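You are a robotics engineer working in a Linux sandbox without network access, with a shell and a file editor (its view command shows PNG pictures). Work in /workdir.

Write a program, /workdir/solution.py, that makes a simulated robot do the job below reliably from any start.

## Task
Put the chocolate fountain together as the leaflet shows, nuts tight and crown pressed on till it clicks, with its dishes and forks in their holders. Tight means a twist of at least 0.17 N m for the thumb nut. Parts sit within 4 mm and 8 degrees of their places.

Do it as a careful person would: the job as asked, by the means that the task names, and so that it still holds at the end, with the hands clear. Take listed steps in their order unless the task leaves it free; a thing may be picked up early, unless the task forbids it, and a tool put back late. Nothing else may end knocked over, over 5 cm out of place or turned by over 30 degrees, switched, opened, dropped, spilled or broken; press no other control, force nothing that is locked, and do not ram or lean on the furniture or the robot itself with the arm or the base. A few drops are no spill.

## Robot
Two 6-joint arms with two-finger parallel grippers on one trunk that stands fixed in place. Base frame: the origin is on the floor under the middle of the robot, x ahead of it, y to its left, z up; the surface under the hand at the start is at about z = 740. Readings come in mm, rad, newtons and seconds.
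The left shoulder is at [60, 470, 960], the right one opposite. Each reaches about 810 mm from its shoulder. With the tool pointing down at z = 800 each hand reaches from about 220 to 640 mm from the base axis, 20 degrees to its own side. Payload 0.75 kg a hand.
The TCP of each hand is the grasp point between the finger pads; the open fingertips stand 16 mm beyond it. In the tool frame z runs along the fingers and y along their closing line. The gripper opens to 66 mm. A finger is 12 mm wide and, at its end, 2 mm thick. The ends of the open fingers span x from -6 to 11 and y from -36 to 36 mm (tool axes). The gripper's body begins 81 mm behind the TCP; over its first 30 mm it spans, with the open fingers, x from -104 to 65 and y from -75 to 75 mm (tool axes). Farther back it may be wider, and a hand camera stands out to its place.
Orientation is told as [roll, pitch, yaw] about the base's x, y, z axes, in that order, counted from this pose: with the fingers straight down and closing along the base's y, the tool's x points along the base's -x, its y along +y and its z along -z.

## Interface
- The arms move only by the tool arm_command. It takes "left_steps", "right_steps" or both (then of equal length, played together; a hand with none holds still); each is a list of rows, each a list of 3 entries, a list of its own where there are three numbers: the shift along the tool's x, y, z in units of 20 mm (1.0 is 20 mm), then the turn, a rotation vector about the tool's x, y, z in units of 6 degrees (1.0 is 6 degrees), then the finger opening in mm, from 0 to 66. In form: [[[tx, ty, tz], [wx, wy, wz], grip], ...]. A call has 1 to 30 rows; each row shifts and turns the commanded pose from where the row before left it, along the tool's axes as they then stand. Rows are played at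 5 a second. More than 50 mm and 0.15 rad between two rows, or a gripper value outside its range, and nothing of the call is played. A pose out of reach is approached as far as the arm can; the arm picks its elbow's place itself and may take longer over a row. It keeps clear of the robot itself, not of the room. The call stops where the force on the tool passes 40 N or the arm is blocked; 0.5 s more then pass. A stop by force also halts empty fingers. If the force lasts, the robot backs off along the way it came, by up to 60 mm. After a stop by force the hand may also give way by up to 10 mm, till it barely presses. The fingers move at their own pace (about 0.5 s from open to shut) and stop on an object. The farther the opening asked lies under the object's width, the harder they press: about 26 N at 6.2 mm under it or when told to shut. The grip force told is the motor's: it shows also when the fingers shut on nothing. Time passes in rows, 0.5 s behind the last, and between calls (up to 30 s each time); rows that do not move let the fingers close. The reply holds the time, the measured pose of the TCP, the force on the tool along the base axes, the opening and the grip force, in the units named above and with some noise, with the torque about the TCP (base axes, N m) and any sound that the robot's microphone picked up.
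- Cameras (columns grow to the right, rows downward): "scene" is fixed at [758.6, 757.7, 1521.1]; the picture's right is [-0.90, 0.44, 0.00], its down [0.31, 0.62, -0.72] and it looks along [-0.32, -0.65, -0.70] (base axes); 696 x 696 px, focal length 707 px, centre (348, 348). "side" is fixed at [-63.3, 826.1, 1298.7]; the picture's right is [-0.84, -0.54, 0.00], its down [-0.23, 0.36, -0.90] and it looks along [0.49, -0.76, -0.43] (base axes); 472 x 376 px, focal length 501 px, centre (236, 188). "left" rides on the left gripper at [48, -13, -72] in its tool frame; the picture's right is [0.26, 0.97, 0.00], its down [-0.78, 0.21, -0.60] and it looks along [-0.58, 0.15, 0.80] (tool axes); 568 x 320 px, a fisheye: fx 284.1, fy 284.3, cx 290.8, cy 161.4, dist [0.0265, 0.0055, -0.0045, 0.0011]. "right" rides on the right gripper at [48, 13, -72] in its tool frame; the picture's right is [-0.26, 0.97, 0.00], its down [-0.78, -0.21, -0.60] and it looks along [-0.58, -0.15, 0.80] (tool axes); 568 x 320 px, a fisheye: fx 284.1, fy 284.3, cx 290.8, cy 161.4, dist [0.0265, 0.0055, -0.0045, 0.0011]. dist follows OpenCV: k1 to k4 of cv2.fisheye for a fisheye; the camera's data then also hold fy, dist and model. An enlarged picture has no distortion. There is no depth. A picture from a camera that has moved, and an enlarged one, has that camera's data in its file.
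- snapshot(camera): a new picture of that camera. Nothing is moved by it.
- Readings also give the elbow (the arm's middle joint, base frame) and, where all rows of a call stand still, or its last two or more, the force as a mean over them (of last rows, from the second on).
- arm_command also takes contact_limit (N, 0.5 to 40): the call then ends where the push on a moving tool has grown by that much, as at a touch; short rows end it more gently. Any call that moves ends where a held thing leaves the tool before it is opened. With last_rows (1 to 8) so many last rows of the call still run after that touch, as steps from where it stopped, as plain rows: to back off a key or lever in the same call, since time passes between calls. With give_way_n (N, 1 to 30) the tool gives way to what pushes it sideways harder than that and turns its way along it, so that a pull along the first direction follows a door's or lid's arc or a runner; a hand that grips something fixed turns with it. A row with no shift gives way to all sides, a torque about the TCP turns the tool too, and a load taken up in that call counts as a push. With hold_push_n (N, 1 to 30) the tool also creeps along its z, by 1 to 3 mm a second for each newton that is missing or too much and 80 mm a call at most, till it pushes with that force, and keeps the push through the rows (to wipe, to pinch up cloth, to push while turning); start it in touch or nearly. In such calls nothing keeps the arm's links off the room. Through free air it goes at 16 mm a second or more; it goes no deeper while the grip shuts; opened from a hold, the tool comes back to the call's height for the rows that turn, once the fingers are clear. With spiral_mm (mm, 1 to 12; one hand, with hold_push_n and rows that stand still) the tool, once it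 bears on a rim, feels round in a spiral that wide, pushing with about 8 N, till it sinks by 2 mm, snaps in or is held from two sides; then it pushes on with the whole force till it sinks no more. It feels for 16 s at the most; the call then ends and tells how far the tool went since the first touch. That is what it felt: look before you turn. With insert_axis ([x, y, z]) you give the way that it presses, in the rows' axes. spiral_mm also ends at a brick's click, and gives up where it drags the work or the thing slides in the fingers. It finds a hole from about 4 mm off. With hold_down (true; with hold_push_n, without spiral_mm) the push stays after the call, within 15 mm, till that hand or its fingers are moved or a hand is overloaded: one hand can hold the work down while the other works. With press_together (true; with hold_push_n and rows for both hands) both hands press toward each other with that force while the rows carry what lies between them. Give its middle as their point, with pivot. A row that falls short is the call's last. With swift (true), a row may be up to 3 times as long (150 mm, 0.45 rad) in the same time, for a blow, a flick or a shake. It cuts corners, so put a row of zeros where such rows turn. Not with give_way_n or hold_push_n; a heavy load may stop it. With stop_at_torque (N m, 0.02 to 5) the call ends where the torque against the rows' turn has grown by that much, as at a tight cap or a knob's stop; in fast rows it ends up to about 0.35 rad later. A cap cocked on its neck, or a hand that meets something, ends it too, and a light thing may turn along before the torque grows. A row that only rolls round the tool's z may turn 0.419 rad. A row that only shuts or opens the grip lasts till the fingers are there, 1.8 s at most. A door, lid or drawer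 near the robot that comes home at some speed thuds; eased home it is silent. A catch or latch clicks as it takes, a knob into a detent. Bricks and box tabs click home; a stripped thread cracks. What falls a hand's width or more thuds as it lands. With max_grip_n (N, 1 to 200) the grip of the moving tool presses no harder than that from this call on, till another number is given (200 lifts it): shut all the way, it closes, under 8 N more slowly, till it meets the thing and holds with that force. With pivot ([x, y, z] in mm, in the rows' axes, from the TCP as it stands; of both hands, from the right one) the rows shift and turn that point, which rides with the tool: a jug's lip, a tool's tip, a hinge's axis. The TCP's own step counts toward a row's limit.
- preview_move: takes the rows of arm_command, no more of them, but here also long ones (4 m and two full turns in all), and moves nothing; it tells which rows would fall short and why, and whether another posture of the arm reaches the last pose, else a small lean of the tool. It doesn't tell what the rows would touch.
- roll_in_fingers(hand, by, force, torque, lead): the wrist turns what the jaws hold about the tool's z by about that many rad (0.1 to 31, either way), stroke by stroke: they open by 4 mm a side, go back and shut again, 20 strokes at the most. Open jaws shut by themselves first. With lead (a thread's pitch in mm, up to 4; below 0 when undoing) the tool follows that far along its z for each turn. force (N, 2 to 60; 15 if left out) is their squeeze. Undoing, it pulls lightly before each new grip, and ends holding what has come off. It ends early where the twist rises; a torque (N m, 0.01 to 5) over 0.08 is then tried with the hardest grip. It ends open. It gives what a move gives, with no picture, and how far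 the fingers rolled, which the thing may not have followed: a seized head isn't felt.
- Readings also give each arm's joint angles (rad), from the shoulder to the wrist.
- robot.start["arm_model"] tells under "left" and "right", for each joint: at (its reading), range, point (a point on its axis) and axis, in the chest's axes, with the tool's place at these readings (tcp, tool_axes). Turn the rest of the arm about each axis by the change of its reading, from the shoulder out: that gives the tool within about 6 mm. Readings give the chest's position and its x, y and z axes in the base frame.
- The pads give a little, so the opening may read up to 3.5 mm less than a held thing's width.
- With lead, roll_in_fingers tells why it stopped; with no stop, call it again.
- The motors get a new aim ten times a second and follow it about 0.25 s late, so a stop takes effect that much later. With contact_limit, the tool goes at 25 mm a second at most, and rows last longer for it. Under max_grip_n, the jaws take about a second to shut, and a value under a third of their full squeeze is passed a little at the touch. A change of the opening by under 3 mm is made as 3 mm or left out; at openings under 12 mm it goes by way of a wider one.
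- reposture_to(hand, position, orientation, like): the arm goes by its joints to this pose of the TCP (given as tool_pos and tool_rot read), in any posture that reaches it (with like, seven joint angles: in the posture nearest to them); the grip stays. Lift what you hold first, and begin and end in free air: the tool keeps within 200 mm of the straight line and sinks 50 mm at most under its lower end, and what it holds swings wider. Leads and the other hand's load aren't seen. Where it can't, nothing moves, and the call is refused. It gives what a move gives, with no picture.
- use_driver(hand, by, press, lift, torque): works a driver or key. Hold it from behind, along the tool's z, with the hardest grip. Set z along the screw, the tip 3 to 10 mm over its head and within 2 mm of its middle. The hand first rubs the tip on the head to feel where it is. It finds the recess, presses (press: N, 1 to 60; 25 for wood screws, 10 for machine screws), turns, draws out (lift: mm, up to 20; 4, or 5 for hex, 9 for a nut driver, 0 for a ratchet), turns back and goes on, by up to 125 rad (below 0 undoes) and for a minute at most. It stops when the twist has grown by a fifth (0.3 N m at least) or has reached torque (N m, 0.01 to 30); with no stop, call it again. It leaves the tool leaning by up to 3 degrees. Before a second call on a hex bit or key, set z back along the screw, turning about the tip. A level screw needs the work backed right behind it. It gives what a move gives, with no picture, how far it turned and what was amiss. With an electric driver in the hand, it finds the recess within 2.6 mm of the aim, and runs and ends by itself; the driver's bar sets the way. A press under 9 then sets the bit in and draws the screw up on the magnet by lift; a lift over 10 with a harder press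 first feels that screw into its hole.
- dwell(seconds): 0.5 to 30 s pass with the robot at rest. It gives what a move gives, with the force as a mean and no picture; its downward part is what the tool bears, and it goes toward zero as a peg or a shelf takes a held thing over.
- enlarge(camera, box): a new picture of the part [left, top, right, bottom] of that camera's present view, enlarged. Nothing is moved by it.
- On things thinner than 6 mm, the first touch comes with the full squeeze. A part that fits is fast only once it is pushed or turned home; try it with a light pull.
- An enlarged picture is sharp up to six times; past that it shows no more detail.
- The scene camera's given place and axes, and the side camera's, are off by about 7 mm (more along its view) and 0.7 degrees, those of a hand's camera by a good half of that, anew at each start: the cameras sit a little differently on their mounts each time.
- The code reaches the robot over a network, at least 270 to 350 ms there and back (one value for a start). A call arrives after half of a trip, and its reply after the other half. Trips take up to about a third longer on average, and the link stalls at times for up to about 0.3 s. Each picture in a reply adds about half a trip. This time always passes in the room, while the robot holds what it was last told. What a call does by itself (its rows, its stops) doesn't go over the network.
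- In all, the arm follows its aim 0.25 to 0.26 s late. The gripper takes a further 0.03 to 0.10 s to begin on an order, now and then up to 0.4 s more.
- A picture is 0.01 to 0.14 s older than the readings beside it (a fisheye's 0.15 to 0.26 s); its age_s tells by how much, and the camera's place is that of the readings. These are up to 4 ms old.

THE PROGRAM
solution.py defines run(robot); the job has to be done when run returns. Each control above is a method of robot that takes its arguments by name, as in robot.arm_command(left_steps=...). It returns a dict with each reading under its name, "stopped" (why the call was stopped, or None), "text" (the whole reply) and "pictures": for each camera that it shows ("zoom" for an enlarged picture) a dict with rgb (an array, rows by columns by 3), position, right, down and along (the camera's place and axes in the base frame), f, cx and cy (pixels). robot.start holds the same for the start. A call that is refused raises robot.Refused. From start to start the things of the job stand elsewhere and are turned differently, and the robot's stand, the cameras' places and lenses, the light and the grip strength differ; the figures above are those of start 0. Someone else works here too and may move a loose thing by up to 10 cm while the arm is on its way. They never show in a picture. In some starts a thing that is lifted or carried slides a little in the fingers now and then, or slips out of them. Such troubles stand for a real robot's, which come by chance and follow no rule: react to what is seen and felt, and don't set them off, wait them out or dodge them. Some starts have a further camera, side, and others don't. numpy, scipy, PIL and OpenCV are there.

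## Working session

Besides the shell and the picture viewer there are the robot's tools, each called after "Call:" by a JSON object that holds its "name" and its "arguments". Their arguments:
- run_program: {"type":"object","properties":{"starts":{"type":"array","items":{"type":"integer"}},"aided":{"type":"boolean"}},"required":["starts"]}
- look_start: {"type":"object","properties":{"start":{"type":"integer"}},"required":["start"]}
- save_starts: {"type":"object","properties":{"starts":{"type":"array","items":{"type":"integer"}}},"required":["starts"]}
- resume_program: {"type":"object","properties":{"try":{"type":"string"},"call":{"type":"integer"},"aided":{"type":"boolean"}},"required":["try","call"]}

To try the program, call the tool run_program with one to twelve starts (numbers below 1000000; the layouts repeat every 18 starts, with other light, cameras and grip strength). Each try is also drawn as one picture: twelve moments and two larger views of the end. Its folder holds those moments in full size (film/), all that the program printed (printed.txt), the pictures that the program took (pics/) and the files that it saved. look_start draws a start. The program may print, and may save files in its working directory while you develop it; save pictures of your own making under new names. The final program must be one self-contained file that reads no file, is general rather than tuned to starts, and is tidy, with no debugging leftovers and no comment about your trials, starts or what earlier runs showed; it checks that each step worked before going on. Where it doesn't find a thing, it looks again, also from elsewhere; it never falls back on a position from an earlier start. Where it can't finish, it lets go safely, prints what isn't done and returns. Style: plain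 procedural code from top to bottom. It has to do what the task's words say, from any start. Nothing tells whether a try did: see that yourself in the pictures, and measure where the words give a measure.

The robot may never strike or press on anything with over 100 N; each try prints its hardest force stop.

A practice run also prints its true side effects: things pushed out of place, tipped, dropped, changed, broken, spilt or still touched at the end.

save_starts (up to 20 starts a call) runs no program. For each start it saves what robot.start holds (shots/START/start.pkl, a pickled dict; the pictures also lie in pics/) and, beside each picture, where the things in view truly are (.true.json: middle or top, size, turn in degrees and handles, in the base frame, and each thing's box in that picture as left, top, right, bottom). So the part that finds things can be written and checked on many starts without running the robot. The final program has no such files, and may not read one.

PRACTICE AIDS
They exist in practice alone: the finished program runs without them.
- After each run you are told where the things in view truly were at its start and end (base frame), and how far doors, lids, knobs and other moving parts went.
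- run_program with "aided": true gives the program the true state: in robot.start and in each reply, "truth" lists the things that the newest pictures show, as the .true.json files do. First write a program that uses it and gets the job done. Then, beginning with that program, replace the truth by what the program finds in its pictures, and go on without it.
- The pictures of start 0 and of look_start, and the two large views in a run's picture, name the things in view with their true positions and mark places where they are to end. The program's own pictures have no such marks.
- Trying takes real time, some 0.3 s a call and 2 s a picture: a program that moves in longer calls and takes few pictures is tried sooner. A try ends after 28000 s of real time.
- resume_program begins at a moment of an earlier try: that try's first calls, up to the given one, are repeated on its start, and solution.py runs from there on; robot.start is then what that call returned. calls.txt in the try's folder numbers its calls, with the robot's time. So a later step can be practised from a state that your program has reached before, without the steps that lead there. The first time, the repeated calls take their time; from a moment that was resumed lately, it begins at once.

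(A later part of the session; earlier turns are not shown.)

```bash
cd /workdir && cat src/60_seeing* src/65_finding*
```

```text
# ---------------------------------------------------------------- looking

cameras = {}
BODY_SHAPES = {hand: make_shape((-15, 0, -125), 130, hulls=[hull(p) for p in body_pieces(hand)]) for hand in HANDS}
LINK_SHAPE = make_shape((0, 0, 150), 200, cones=lathe([(0, -40), (42, -40), (42, 330), (0, 330)]))


def arm_screens(hand, own):
    """The parts of an arm that may be in the way of a camera; for its own camera only the fingers."""
    tool, wide = tool_pose(hand), np.array([1.04, 1.01, 1.0])
    pieces = [hull(np.vstack([p * wide + d for d in np.vstack([np.eye(3), -np.eye(3)]) * (0.5 if own else 2)]))
              for p in finger_pieces(arms[hand]["width"])]
    screens = [(make_shape((0, 0, -35), 100, hulls=pieces), tool)]
    if not own:
        points = carry(stand_of(hand), links(hand, arms[hand]["q"])[0][1:4])
        screens += [(LINK_SHAPE, frame(a, turn(swing(EZ, b - a)))) for a, b in zip(points, points[1:])]
        screens.append((BODY_SHAPES[hand], tool))
    return screens


def thing_screens(*skip):
    return [(SHAPES[t["name"]], t["pose"]) for t in things if not any(t is s for s in skip)]


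def lens_of(name):
    """A camera's whole view as it stands now, without a new picture."""
    pose = tool_pose(name) @ mount_of(name) if name in HANDS else cameras[name]["pose"]
    return dict(cameras[name], pose=pose, name=name, screens=[s for hand in HANDS for s in arm_screens(hand, hand == name)])


def look(name, points=None):
    """A new picture of a camera, enlarged to hold some points; None if they are out of its view."""
    lens = lens_of(name)
    if points is None:
        picture = link["robot"].snapshot(camera=name)["pictures"][name]
    else:
        size = np.array(lens["rgb"].shape[1::-1])
        ahead = unit(points - lens["pose"][:3, 3]) @ lens["pose"][:3, 2] > 0.55
        uv = project(lens, points[ahead])
        if not in_picture(lens, uv).any():
            return None
        low, high = np.clip(uv.min(0) - 6, 0, size), np.clip(uv.max(0) + 6, 0, size)
        box = np.round(np.append(low, high)).astype(int).tolist()
        picture = link["robot"].enlarge(camera=name, box=box)["pictures"]["zoom"]
    return dict(make_view(picture), pose=lens["pose"], name=name, screens=lens["screens"])


def around(p, r):
    return np.asarray(p, float) + r * np.vstack([np.eye(3), -np.eye(3), unit(np.array(np.meshgrid(*[(-1, 1)] * 3)).reshape(3, -1).T)])


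def extent(thing, margin, pose=None):
    P = carry(thing["pose"] if pose is None else pose, thing_points(thing))
    return np.vstack([P + d for d in around((0, 0, 0), margin)[:6]])


def fixed_parts(skip=None):
    return [(SHAPES[t["name"]], t["pose"]) for t in things if t.get("landmark") and t is not skip]


def loose_screens():
    return [(SHAPES[t["name"]], t["pose"]) for t in things if not t.get("landmark")]


def find_camera(view, doubt):
    """Correct a view's pose from the fountain's fixed parts in it; doubt (mm) is how far off they may appear."""
    eye, axes, parts = view["pose"][:3, 3], view["pose"][:3, :3], fixed_parts()
    far = norm(eye - SHAPES["base"]["middle"])
    starts = [np.eye(4)]
    if doubt > 4:
        step = max(doubt / 12, 2) / far
        moves = move_grid(*[(as_turn(axes[:, k]), doubt / far, step) for k in (0, 1)], (as_turn(axes[:, 2]), doubt / 400, 1.5 * RAD))
        scores = vote(view, *parts[0], moves, eye, step * far, loose_screens())
        starts = [nudged(np.eye(4), move, eye) for move in best_moves(moves, scores, 3, 8, far)]
    reaches = [r for r in (8, 6, 4, 3, 2, 1.2, 0.8) if r <= max(doubt, 2)]
    fits = [fit(parts, start, [view], [doubt] * 3 + [doubt / 300] * 3, reaches=reaches, screens=loose_screens(), prior=np.eye(4)) for start in starts]
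    best = max(fits, key=lambda f: f["found"])
    if best["found"] < 0.4 or best["count"] < 40:
        return None
    view["pose"] = inverse(best["pose"]) @ view["pose"]
    view["screens"] = [(shape, inverse(best["pose"]) @ pose) for shape, pose in view["screens"]]
    return best


def calibrate_mount(hand):
    """Find where a hand's camera sits from the outlines of the open fingers."""
    arm, shape = arms[hand], fingers_shape(arms[hand]["width"])
    view = dict(look(hand, carry(tool_pose(hand), around((3, 0, 0), 50))), pose=arm["mount"], screens=[])
    fine, tried = move_grid(*[(as_shift(e), 3, 1.5) for e in np.eye(3)]), []
    for coarse in move_grid(*[(as_shift(e), 12, 6) for e in np.eye(3)]):
        scores = vote(view, shape, frame(coarse[:3]), fine, TIP, 1.5)
        tried.append((scores.max(), coarse[:3] + fine[scores.argmax(), :3]))
    fits = [fit([(shape, np.eye(4))], frame(shift), [view], [5] * 3 + [0.6 * RAD] * 3, about=arm["mount"][:3, 3],
                reaches=(2, 1.5, 1, 0.6, 0.4, 0.3), prior=np.eye(4)) for _, shift in sorted(tried, key=lambda t: -t[0])[:4]]
    best = max(fits, key=lambda f: f["found"])
    if best["found"] > 0.75:
        arm["mount"] = inverse(best["pose"]) @ arm["mount"]
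    return best["found"] > 0.75


def red_spot(view):
    """The middle of the motor housing, taken as the largest red patch."""
    rgb = cv2.GaussianBlur(view["rgb"], (0, 0), 1.5).astype(float)
    red = (rgb[..., 0] > 1.7 * rgb[..., 1:].max(2)) & (rgb[..., 0] > 45)
    count, _, stats, middles = cv2.connectedComponentsWithStats(red.astype(np.uint8))
    if count < 2:
        return None
    k = 1 + stats[1:, 4].argmax()
    p = at_height(view, middles[k], 52)
    return p if stats[k, 4] > 8000 * px_per_mm(view, p) ** 2 else None


def move_origin(M):
    """Make the pose M the origin of the frame that everything is told in."""
    for arm in arms.values():
        arm["stand"] = inverse(M) @ arm["stand"]
    for item in list(cameras.values()) + [t for t in things if t["name"] != "base" and not t.get("done")]:
        item["pose"] = inverse(M) @ item["pose"]


def search_base(view, p):
    """The likeliest pose of the fountain's base near a point."""
    moves, tried = move_grid((as_shift(EX), 32, 4), (as_shift(EY), 32, 4), (as_turn(EZ), 3 * RAD, 1.5 * RAD)), []
    for yaw in np.arange(-42, 43, 7) * RAD:
        pose = upright(p * [1, 1, 0], yaw)
        scores = vote(view, SHAPES["base"], pose, moves, p, 4, [(SHAPES[t["name"]], pose @ t["pose"]) for t in things if t.get("done")])
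        tried.append((scores.max(), nudged(pose, moves[scores.argmax()], p)))
    return max(tried, key=lambda t: t[0])[1]


def find_base(name):
    """Put the origin under the fountain's base, as one camera shows it."""
    p = red_spot(look(name))
    view = None if p is None else look(name, around(p, 230))
    if view is not None:
        move_origin(search_base(view, p))
    return view is not None


def tints(view):
    """Redness, blueness and lightness of each pixel, on a log scale."""
    red, green, blue = np.moveaxis(np.log(cv2.GaussianBlur(view["rgb"], (0, 0), 1.0) + np.float32(4)), 2, 0)
    return np.dstack([red - green, blue - green, green])


def note_mat(view):
    """Keep the mat's colour as a camera shows it round the base."""
    P = move_grid((EX, 170, 10), (EY, 260, 10))
    uv = project(view, P[~hidden_in(view, P, view["screens"] + fixed_parts())])
    cameras[view["name"]].setdefault("mat", np.median(pixels(tints(view), uv[in_picture(view, uv)]), axis=0))


def calibrate_fixed(name):
    view = look(name, np.vstack([extent(t, 25) for t in things if t.get("landmark")]))
    if view is not None and find_camera(view, 35):
        cameras[name].update(pose=view["pose"], known=True)
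        note_mat(view)


def calibrate_hand(hand, doubt):
    """Learn the arm's errors from a look at the fountain's fixed parts; gives the view if that worked."""
    view = look(hand, np.vstack([extent(t, 0) for t in things if t.get("landmark")]))
    best = None if view is None else find_camera(view, doubt)
    if best:
        learn_errors(hand, arms[hand]["q"], view["pose"], SHAPES["base"]["middle"], 0.5 * best["cov"])
        note_mat(view)
    return view if best else None


def gaze(hand, at, heading, tilt, far, roll=0.0):
    """The joint angles that put a point into the free upper part of the hand camera's picture."""
    R = tool_axes(heading, tilt) @ turn(EZ * roll)
    mount = arms[hand]["mount"]
    return angles_for(hand, frame(at - R @ (mount[:3, 3] + far * unit(mount[:3, 2] - 0.33 * mount[:3, 1])), R))


def fixed_views(points):
    views = [look(name, points) for name in cameras if cameras[name].get("known")]
    return [view for view in views if view is not None]


def follow_base():
    """Keep the origin under the fountain's base, which may have been pushed."""
    base = named("base")[0]
    views = fixed_views(extent(base, 30))
    for attempt in range(3):
        near = np.zeros(3) if attempt < 2 else red_spot(look(views[0]["name"]))
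        start = np.eye(4) if attempt == 0 or near is None else search_base(views[0], near)
        screens = [(SHAPES[t["name"]], start @ t["pose"] if t.get("done") else t["pose"]) for t in things if t is not base]
        best = fit([(SHAPES["base"], np.eye(4))], start, views, [3, 3, 0.01, 1e-4, 1e-4, 2 * RAD], reaches=(6, 4, 3, 2, 1.2, 0.8), screens=screens)
        say("BASE %.2f" % best["found"], best["count"], ptxt(best["pose"]))
        if best["found"] > 0.4:
            return move_origin(best["pose"])
    raise Trouble("the fountain's base is not to be seen")


def get_bearings(robot):
    """Find the fountain's base, and from it the true poses of the cameras and the hands."""
    link["robot"] = robot
    to_mat = frame((0, 0, -740 - MAT_THICKNESS))
    for hand in HANDS:
        arms[hand] = {"stand": to_mat, "errors": np.zeros(len(ERROR_SPREAD)), "cov": np.diag(ERROR_SPREAD ** 2), "grip": 66.0, "holds": None,
                      "sag": np.array([0, -0.026, -0.012, 0, 0, 0]), "rub": np.array([0.003, 0.021, 0.011, 0.003, 0.003, 0.003])}
    read(robot.start)
    for name, picture in robot.start["pictures"].items():
        cameras[name] = make_view(picture)
        cameras[name]["pose"] = to_mat @ cameras[name]["pose"]
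        if name in HANDS:
            arms[name]["mount"] = inverse(tool_pose(name)) @ cameras[name]["pose"]
    for hand in HANDS:
        reposture(hand, PARKED[hand])
    fixed = [name for name in cameras if name not in HANDS]
    if not any(find_base(name) for name in fixed):
        raise Trouble("the fountain's base is not to be seen")
    things.extend({"name": name, "pose": frame(p), "landmark": True} for name, p in (("base", (0, 0, 0)), ("rack", RACK)))
    things.extend({"name": "fork" if hole in RACK_HOLES else "auger", "pose": frame(RACK + (*hole, 0))} for hole in RACK_HOLES + [AUGER_HOLE])
    for name in fixed:
        calibrate_fixed(name)
    for hand in HANDS:
        side, doubt, mounted = SIDE[hand], 40, False
        for heading, tilt, far, roll in ((-25, 20, 400, 0), (-75, 10, 360, 0), (-40, 35, 380, 70), (-60, 32, 370, -50)):
            travel(hand, gaze(hand, np.array([0, 30.0 * side, 30]), side * heading * RAD, tilt * RAD, far, side * roll * RAD), 66)
            mounted = mounted or calibrate_mount(hand)
            if mounted and calibrate_hand(hand, doubt):
                doubt = 15
        if doubt > 15:
            raise Trouble("the %s hand's camera does not find the base" % hand)
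    park("right")


# ---------------------------------------------------------------- finding the loose things

LOOSE = {"bowl": 1, "tower": 1, "large tier": 1, "medium tier": 1, "small tier": 1, "dish": 2, "crown": 1, "nut": 2}
TWOFOLD, SLENDER = ("bowl", "tower"), ("auger", "fork")
MAT_EDGE = -214


def named(name):
    return [t for t in things if t["name"] == name]


def across(far):
    return [(as_shift(EX), far), (as_shift(EY), far)]


def seek(view, thing, pose, axes, spread, grain=2.0, about=None, tries=3, shape=None):
    """Search for a thing near a pose, along some moves given with their extents, and fit it."""
    shape, screens = shape or SHAPES[thing["name"]], thing_screens(thing)
    about = carry(pose, shape["middle"]) if about is None else about
    moves = move_grid(*[(move, far, grain / (1 if move[:3].any() else shape["size"])) for move, far in axes])
    scores = vote(view, shape, pose, moves, about, grain, screens)
    starts = [nudged(pose, move, about) for move in best_moves(moves, scores, tries, 1.9 * grain, shape["size"])] or [pose]
    finest = max(0.5, 1.2 / px_per_mm(view, about))
    fits = [fit([(shape, np.eye(4))], start, [view], spread, about=carry(start @ inverse(pose), about), screens=screens, prior=start,
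                reaches=np.geomspace(1.5 * grain, finest, 5)) for start in starts]
    return max(fits, key=lambda f: f["found"])


def standing_spread(name):
    return [4, 4, 1.5, 0.6 * RAD, 0.6 * RAD, 4 * RAD if name in TWOFOLD else 1e-4]


def best_yaw(view, thing, pose):
    """Turn a bowl or a tower so that its holes and flange meet the picture's edges."""
    shape = SHAPES[thing["name"]]
    marks = dict(shape, rings=shape["rings"][-2:], sides=shape["sides"][:0])
    moves = move_grid((as_shift(EX), 1, 1), (as_shift(EY), 1, 1))
    turns = [turned(pose, EZ * yaw) for yaw in np.arange(0, 180, 2) * RAD]
    return max(turns, key=lambda M: vote(view, marks, M, moves, M[:3, 3], 1.5, thing_screens(thing), 90).max())


def is_free(name, p):
    """Whether a thing could stand at a point, on the mat or the table beside it."""
    blocks = np.vstack([bulk_of(t) for t in things])
    blocks[:, 5] = -1e4
    return -250 < p[0] < 174 and abs(p[1]) < 495 and distances(np.array([[p[0], p[1], 3]]), blocks).min() > SHAPES[name]["bulk"][0, 4] - 6


def upright_fits(view, name, centre, radius):
    """Fits of an upright thing at its likeliest places within a radius of a point."""
    shape, screens, places = dict(SHAPES[name], lines=[]), thing_screens(), []
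    tile = np.clip(0.08 * norm(view["pose"][:3, 3] - centre), 16, 48) // 4 * 4
    moves = move_grid(*[(*axis, 4) for axis in across(tile)])
    for offset in move_grid((EX, radius - tile, 2 * tile), (EY, radius - tile, 2 * tile)):
        pose = frame((centre + offset) * [1, 1, 0])
        if -245 - tile < pose[0, 3] < 170 + tile and in_picture(view, project(view, carry(pose, shape["middle"])), -20):
            scores = vote(view, shape, pose, moves, pose[:3, 3], 4, screens, 120)
            places += [(scores[k], pose[:3, 3] + moves[k, :3]) for k in scores.argsort()[-4:]]
    kept, thing = [], {"name": name}
    for _, p in sorted(places, key=lambda place: -place[0]):
        if len(kept) < 3 + LOOSE[name] and all(norm(p - other) > 14 for other in kept) and is_free(name, p):
            kept.append(p)
    fits = [seek(view, thing, frame(p), across(6), standing_spread(name), tries=2, shape=shape) for p in kept]
    if name in TWOFOLD:
        fits = [seek(view, thing, best_yaw(view, thing, f["pose"]), across(2), standing_spread(name), tries=1)
                for f in sorted(fits, key=lambda f: -f["found"])[:2]]
    return fits


def grey_patches(view, skip=None):
    """Masks of the dark grey patches that are about as large as a nut and no part of a known thing."""
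    red, blue, light = np.moveaxis(tints(view) - cameras[view["name"]]["mat"], 2, 0)
    grey = ((red > 0.12) & (blue > -0.13) & (light < -0.15) | (light < -1.15)).astype(np.uint8)
    rows, cols = np.nonzero(grey[::3, ::3])
    behind = at_height(view, 3 * np.column_stack([cols, rows]) + 1, -MAT_THICKNESS)
    own = np.zeros_like(grey[::3, ::3])
    own[rows, cols] = (behind[:, 0] > -256) & ~hidden_in(view, behind, view["screens"] + thing_screens(skip))
    grey *= np.kron(own, np.ones((3, 3), np.uint8))[:len(grey), :len(grey[0])]
    size = 2 * int(2.5 * px_per_mm(view, at_height(view, np.array(grey.shape[::-1]) / 2, 0))) + 1
    grey = cv2.morphologyEx(grey, cv2.MORPH_OPEN, cv2.getStructuringElement(cv2.MORPH_ELLIPSE, (size, size)))
    count, labels, stats, middles = cv2.connectedComponentsWithStats(grey)
    return [labels == k for k in range(1, count) if 150 < stats[k, 4] / px_per_mm(view, at_height(view, middles[k], 0)) ** 2 < 1300]


def overlap(view, patch, points):
    """How well the outline round some points covers a patch, from 0 to 1."""
    inside = cv2.fillConvexPoly(np.zeros(patch.shape, np.uint8), cv2.convexHull(np.round(project(view, points)).astype(np.int32)), 1) > 0
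    return np.sum(inside & patch) / np.sum(inside | patch)


def nut_fit(view, nut, patch):
    """The best fit of a nut to a patch: flat, leaning on the mat's edge, or standing on its rim."""
    uv = np.mean(np.nonzero(patch), axis=1)[::-1]
    x, middle = at_height(view, uv, 3)[0], SHAPES["nut"]["middle"]
    floors = [z for z, possible in ((0, x > MAT_EDGE - 8), (-MAT_THICKNESS, x < MAT_EDGE)) if possible]
    ways = [(np.eye(3), z + 7, 1) for z in floors]
    ways += [(turn(EZ * yaw) @ turn(EY * 90 * RAD), z + 12.2, 10) for z in floors for yaw in np.arange(0, 180, 22.5) * RAD]
    ways += [(turn(-EY * lean * RAD), 1, 10) for lean in (25, 40, 55) if abs(x - MAT_EDGE + 9) < 12]
    fits = [seek(view, nut, frame(at_height(view, uv, z) - R @ middle, R), across(2),
                 [4, 4, 2] + [doubt * RAD] * 3, tries=1) for R, z, doubt in ways]
    for f in fits:
        f["found"] = np.sqrt(f["found"] * overlap(view, patch, carry(f["pose"], thing_points(nut))))
    return max(fits, key=lambda f: f["found"] + 0.04 * (lean_of(f["pose"]) < 10 * RAD))


def missing():
    return [name for name, count in LOOSE.items() if len(named(name)) < count]


def spot(view, centre, radius, least=0.66):
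    """Add to the things those missing ones that a view shows clearly near a point."""
    for name in missing():
        if name == "nut":
            fits = [nut_fit(view, {"name": name}, patch) for patch in grey_patches(view)]
        else:
            fits = upright_fits(view, name, centre, radius)
        for best in sorted(fits, key=lambda f: -f["found"]):
            thing = {"name": name, "pose": best["pose"]}
            shown = in_picture(view, project(view, extent(thing, 0))).mean() > 0.7 and best["count"] > 14
            if name in missing() and best["found"] > least and shown and is_free(name, carry(best["pose"], SHAPES[name]["middle"])):
                things.append(thing)


def vantages():
    """Views of the mat's parts with their middles and radii: from the fixed cameras, then from free hands."""
    corners = np.array([(a, b, 0) for a in (-1, 1) for b in (-1, 1)])
    for name in cameras:
        for x, y, radius in ((-40, 320, 215), (-40, -320, 215), (-150, 0, 170)) if cameras[name].get("known") else ():
            centre = np.array([x, y, 0.0])
            yield look(name, np.vstack([centre + radius * corners + EZ * z for z in (0, 60)])), centre, radius
    for x, y in ((-160, 70), (-150, 330), (40, 350)):
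        for hand in HANDS:
            centre = np.array([x, y * SIDE[hand], 0.0])
            out = centre - carry(stand_of(hand), SHOULDER[hand])
            travel(hand, gaze(hand, centre, np.arctan2(out[1], out[0]), np.clip(norm(out[:2]) / 8 - 65, -15, 25) * RAD, 370))
            yield look(hand, around(centre, 170)), centre, 220


def survey():
    """Look about until all loose things are known."""
    seen = []
    for vantage in vantages() if missing() else ():
        if vantage[0] is not None:
            seen.append(vantage)
            spot(*vantage)
        if not missing():
            return
    for vantage in seen:
        spot(*vantage, 0.55)
```

```bash
cd /workdir && cat src/70_grasps* src/80_handling*
```

```text
# ---------------------------------------------------------------- choosing a grasp

PAD, CORNER, BITE = np.array([3.4, 0, 8.0]), np.array([8.04, 0, 15.7]), np.array([3.4, 0, 11.5])
STAND_OFF, RISE, CRAMPED = 70, 50, 100


def pinch(tilt, low, aside=0.0):
    """The tool's pose in a thing's frame: the pads on its axis, or aside of it, and the fingertips down to a height."""
    R = tool_axes(0, tilt * RAD)
    return frame(np.append(EY[:2] * aside - (R @ PAD)[:2], low - (R @ CORNER)[2]), R)


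def kind(width, opening, grasps, step=15):
    """How wide a thing is where it is gripped, how far to open for it, its grasps, and their turns about the vertical."""
    return {"width": width, "opening": opening, "grasps": grasps, "yaws": np.arange(0, 360, step) * RAD}


KINDS = {
    "bowl": kind(2.7, 26, [pinch(tilt, 22.5, side * 93.7) for tilt in (0, 15, 30) for side in (1, -1)]),
    "tower": kind(26.9, 60, [pinch(tilt, 143) for tilt in (35, 45, 55, 25)]),
    "nut": kind(24.4, 36, [pinch(34, 5.5)]),
    "auger": kind(12.7, 40, [pinch(tilt, 174) for tilt in (70, 65, 75, 60)]),
    "large tier": kind(45, 66, [pinch(tilt, 23.5) for tilt in (55, 58, 52)]),
    "medium tier": kind(39, 62, [pinch(tilt, 23.5) for tilt in (50, 55, 45)]),
    "small tier": kind(34, 58, [pinch(tilt, 23.5) for tilt in (50, 55, 45)]),
    "crown": kind(38.5, 62, [pinch(tilt, 15) for tilt in (50, 55, 45)]),
    "dish": kind(51, 66, [pinch(tilt, 15) for tilt in (0, 15, 30)]),
    "fork": kind(11.7, 32, [pinch(45, 130), pinch(58, 130), pinch(65, 144), pinch(70, 144)], 5),
}


def backed(M, by):
    return M @ frame((0, 0, -by))


def awkwardness(hand, M, rise, opening, blocks, body_blocks):
    """A cost of a tool pose with the way in along the fingers and the way up; infinite where a joint or the room runs out."""
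    poses = [M, backed(M, STAND_OFF / 2), backed(M, STAND_OFF), shifted(M, EZ * rise / 2), shifted(M, EZ * rise)]
    angles = [angles_for(hand, pose) for pose in poses]
    margin = min(within_range(q) for q in angles)
    if margin < -0.06:
        return np.inf
    points = hand_points(hand, opening)
    room = min(min(clearance(hand, q, points, blocks), gap(carry(pose, BODY_POINTS[hand]), body_blocks)) for q, pose in zip(angles, poses))
    if room < -1.5:
        return np.inf
    cost = 3 * np.exp(-margin / 0.15) + 4 * np.exp(-room / 8) + 0.25 * abs(angles[0][3]) + 0.15 * abs(angles[0][5])
    return cost + CRAMPED * (margin < 0 or room < 1.5)


def costs_round(hand, thing, pose, grasp, rise, opening):
    """The cost of a grasp of a thing at a pose, for each turn about the vertical."""
    blocks, own = obstacles(hand, [thing], other_arm=False), bulk_of(thing, pose)
    middle = carry(pose, SHAPES[thing["name"]]["middle"])
    poses = [turned(pose @ grasp, EZ * yaw, middle) for yaw in KINDS[thing["name"]]["yaws"]]
    return np.array([awkwardness(hand, M, rise, opening, blocks, own) for M in poses])


def plan_carry(hand, thing, goal, descent):
    """The easiest way for a hand to take an upright thing to a goal: its cost, the grasp and the goal."""
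    spec, best = KINDS[thing["name"]], (CRAMPED, None, goal)
    for rank, grasp in enumerate(spec["grasps"]):
        take = costs_round(hand, thing, thing["pose"], grasp, RISE, spec["opening"]) + 0.12 * rank
        if take.min() >= best[0]:
            continue
        leave = costs_round(hand, thing, goal, grasp, descent, release_opening(thing))
        costs = take + (np.minimum(leave, np.roll(leave, len(leave) // 2)) if thing["name"] in TWOFOLD else leave.min())
        if costs.min() < best[0]:
            best = (costs.min(), upright((0, 0, 0), spec["yaws"][costs.argmin()]) @ grasp, goal)
    return best


def release_opening(thing):
    return min(KINDS[thing["name"]]["width"] + (7 if thing["name"] == "nut" else 15), 66)


def plan_righting(hand, nut, goal):
    """The easiest way to take a tipped nut across its rim and set it down so that it falls flat, upper face up."""
    middle, axis = carry(nut["pose"], SHAPES["nut"]["middle"]), nut["pose"][:3, 2]
    axis = axis * np.sign(axis @ [-0.3, 0, 1])
    lean, best = np.arccos(axis[2]), (CRAMPED, None, goal)
    left = max(lean - 58 * RAD, 0)
    down = turned(nut["pose"], unit(np.cross(axis, EZ)) * (lean - left), middle)
    down = shifted(down, goal[:3, 3] + EZ * (8 * np.cos(left) + 13.2 * np.sin(left)) - middle)
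    blocks = obstacles(hand, [nut], other_arm=False)
    for way, tilt, out in itertools.product((1, -1), (28, 15), (0, 3)):
        R = tool_axes(np.arctan2(-way * axis[1], -way * axis[0]), way * tilt * RAD)
        M = frame(middle + out * axis - R @ BITE, R)
        cost = awkwardness(hand, M, RISE, KINDS["nut"]["opening"], blocks, bulk_of(nut))
        if cost < best[0]:
            cost += costs_round(hand, nut, down, inverse(nut["pose"]) @ M, RISE, release_opening(nut)).min()
            best = min(best, (cost, inverse(nut["pose"]) @ M, down), key=lambda plan: plan[0])
    return best


def is_tipped(thing):
    return lean_of(thing["pose"]) > 15 * RAD


def free_spots(thing):
    """Poses where a thing could be parked: for a fork the empty sockets, else the free places on the mat between the arms."""
    blocks = np.vstack([bulk_of(t) for t in things if t is not thing])
    if thing["name"] in SLENDER:
        spots = [frame((*p, TRAY_TOP)) for p in SOCKETS if thing["name"] == "fork"]
        return [M for M in spots if all(norm((t["pose"] - M)[:2, 3]) > 15 for t in named("fork"))]
    blocks[:, 5], rated = -1e4, []
    for p in move_grid((EX, 180, 20), (EY, 420, 30)):
        P = carry(upright(p, yaw_of(thing["pose"])), thing_points(thing))
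        room = gap(P, blocks, 70)
        if room > 22 and P[:, 0].min() > MAT_EDGE + 18:
            rated.append((norm(p - [-160, 0, 0]) - 4 * room, p))
    spots = []
    for _, p in sorted(rated, key=lambda r: r[0]):
        if len(spots) < 10 and all(norm(p - M[:3, 3]) > 45 for M in spots):
            spots.append(upright(p, yaw_of(thing["pose"])))
    return spots


def plan_direct(candidates, goal, descent):
    """The cost, grasp, goal, hand and thing of the easiest way to get one of some things to a goal."""
    plans = [(*plan_carry(hand, thing, goal, descent), hand, thing) for thing in candidates if not is_tipped(thing) for hand in HANDS]
    return min(plans + [(CRAMPED,)], key=lambda plan: plan[0])


def plan_relay(candidates, goal, descent):
    """The like for a first move to a spot from where a hand can take the thing on to the goal."""
    plans = [(CRAMPED,)]
    for thing in candidates:
        for spot in free_spots(thing):
            if norm((spot - goal)[:3, 3]) < 15 or len(plans) > 4:
                continue
            pose, thing["pose"] = thing["pose"], spot
            onward = plan_direct([thing], goal, descent)[0]
            thing["pose"] = pose
            for hand in HANDS if onward < CRAMPED else ():
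                cost, *way = plan_righting(hand, thing, spot) if is_tipped(thing) else plan_carry(hand, thing, spot, RISE)
                if cost < CRAMPED:
                    plans.append((cost + onward, *way, hand, thing))
    return min(plans, key=lambda plan: plan[0])


# ---------------------------------------------------------------- taking hold

def forget(thing):
    things[:] = [t for t in things if t is not thing]


def accept(thing, best):
    """Take a fit as a thing's pose; a thing that was not found is forgotten, to be looked for anew."""
    if best is None or best["found"] < 0.5 or best["count"] < 15:
        if thing["name"] not in SLENDER:
            forget(thing)
        raise Trouble("the %s is not where it was" % thing["name"])
    thing["pose"] = best["pose"]


def find_lean(thing):
    """Find from the fixed cameras how a slender thing leans in its hole."""
    start, spread = frame(thing["pose"][:3, 3]), [1, 1, 0.7, 2 * RAD, 2 * RAD, 1e-4]
    views = fixed_views(extent(thing, 20))
    fits = [seek(view, thing, start, [(as_turn(e), 7 * RAD) for e in (EX, EY)], spread, 1.0, start[:3, 3]) for view in views]
    for v, f in zip(views, fits): note("lean", thing, v, f)
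    good = [f for f in fits if f["found"] > 0.55 and f["count"] > 10]
    if good:
        thing["pose"] = max(good, key=lambda f: f["found"] * np.sqrt(f["count"]))["pose"]


def look_from_above(thing):
    """Find with the nearer hand's camera how a bowl or a tower is turned, or how a nut lies."""
    name, middle = thing["name"], carry(thing["pose"], SHAPES[thing["name"]]["middle"])
    hand = "left" if carry(inverse(stand_of("left")), middle)[1] > 0 else "right"
    out = middle - carry(stand_of(hand), SHOULDER[hand])
    for far in (170, 230, 290) if name == "nut" else (290, 340):
        q = gaze(hand, middle, np.arctan2(out[1], out[0]), np.clip(norm(out[:2]) / 7 - 60, -15, 30) * RAD, far)
        if clearance(hand, q, hand_points(hand, 66), obstacles(hand, other_arm=False)) > 25:
            break
    travel(hand, q, 66)
    view = look(hand, extent(thing, 20))
    if name == "nut":
        fits = [nut_fit(view, thing, patch) for patch in grey_patches(view, thing)]
        best = min(fits, key=lambda f: norm(carry(f["pose"], SHAPES[name]["middle"]) - middle), default=None)
    else:
        best = seek(view, thing, thing["pose"], across(12), standing_spread(name), shape=dict(SHAPES[name], lines=[]))
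        best = seek(view, thing, best_yaw(view, thing, best["pose"]), across(2), standing_spread(name), tries=1)
    if best: note("above", thing, view, best)
    accept(thing, best)


def look_closely(hand, thing, doubt):
    """Find a thing anew with the camera of a hand that is about to take it."""
    view, name = look(hand, extent(thing, doubt)), thing["name"]
    if name in SLENDER:
        best = seek(view, thing, thing["pose"], [(as_shift(tool_pose(hand)[:3, 1]), doubt)], [1, 1, 1.5, 0.7 * RAD, 0.7 * RAD, 1e-4], 1.0)
    elif is_tipped(thing):
        best = seek(view, thing, thing["pose"], across(doubt), [3, 3, 1.5] + [4 * RAD] * 3)
    else:
        best = seek(view, thing, thing["pose"], across(doubt) + [(as_turn(EZ), 6 * RAD)] * (name in TWOFOLD), standing_spread(name))
    note("close", thing, view, best)
    accept(thing, best)


def grip_spread(tool, slide, pivot):
    """How a held thing may sit between the pads: it slides and pivots in their plane, and hardly moves otherwise."""
    axes = np.kron(np.eye(2), tool[:3, :3])
    return axes @ np.diag(np.array([slide, 0.6, slide, 2 * RAD, pivot, 2 * RAD]) ** 2) @ axes.T


def is_holding(hand):
    return arms[hand]["width"] > KINDS[arms[hand]["holds"]["name"]]["width"] - 6


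def find_in_hand(hand):
    """Find how the held thing sits between the fingers now."""
    thing, tool = arms[hand]["holds"], tool_pose(hand)
    view, fits = look(hand, extent(thing, 10)), []
    for slide, pivot in ((4, 10 * RAD), (12, 24 * RAD)):
        axes = [(as_shift(tool[:3, 0]), slide), (as_shift(tool[:3, 2]), slide), (as_turn(tool[:3, 1]), pivot)]
        if thing["name"] == "bowl":
            axes[0] = (as_turn(tool[:3, 0]), 6 * RAD)
        fits.append(seek(view, thing, thing["pose"], axes, grip_spread(tool, 2, 4 * RAD), 2 + slide // 12, carry(tool, PAD)))
        note("held", thing, view, fits[-1])
        if fits[-1]["found"] > 0.65:
            break
    best = max(fits, key=lambda f: f["found"] + 0.05 * (f is fits[0]))
    if best["found"] < 0.35 or not is_holding(hand):
        raise Trouble("the %s is not seen in the %s hand" % (thing["name"], hand))
    thing["pose"], thing["in hand"] = best["pose"], inverse(tool) @ best["pose"]


def take(hand, thing, grasp):
    """Close in on a thing while looking at it, grip it and lift it."""
    spec = KINDS[thing["name"]]
    travel(hand, angles_for(hand, backed(thing["pose"] @ grasp, STAND_OFF)), spec["opening"])
    look_closely(hand, thing, 12)
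    glide(hand, backed(thing["pose"] @ grasp, 24))
    look_closely(hand, thing, 4)
    M = thing["pose"] @ grasp
    glide(hand, backed(M, 8), 6)
    settle(hand, backed(M, 8), 1.2, tries=2)
    glide(hand, M, 4, free=False)
    width = grip_at(hand, 0)
    say('miss', miss_of(hand, M, TIP)[0], 'width', width)
    if abs(width - spec["width"] + 1) > 4.5:
        grip_at(hand, spec["opening"])
        raise Trouble("the %s hand has missed the %s" % (hand, thing["name"]))
    thing.update({"in hand": inverse(tool_pose(hand)) @ thing["pose"], "taken from": thing["pose"]})
    arms[hand]["holds"] = thing
    glide(hand, shifted(tool_pose(hand), EZ * RISE), 6, free=False)
    find_in_hand(hand)


def let_go(hand):
    """Open the fingers and draw the hand back along them."""
    thing = arms[hand]["holds"]
    arms[hand]["holds"] = None
    grip_at(hand, release_opening(thing))
    glide(hand, backed(tool_pose(hand), STAND_OFF), 8)
```

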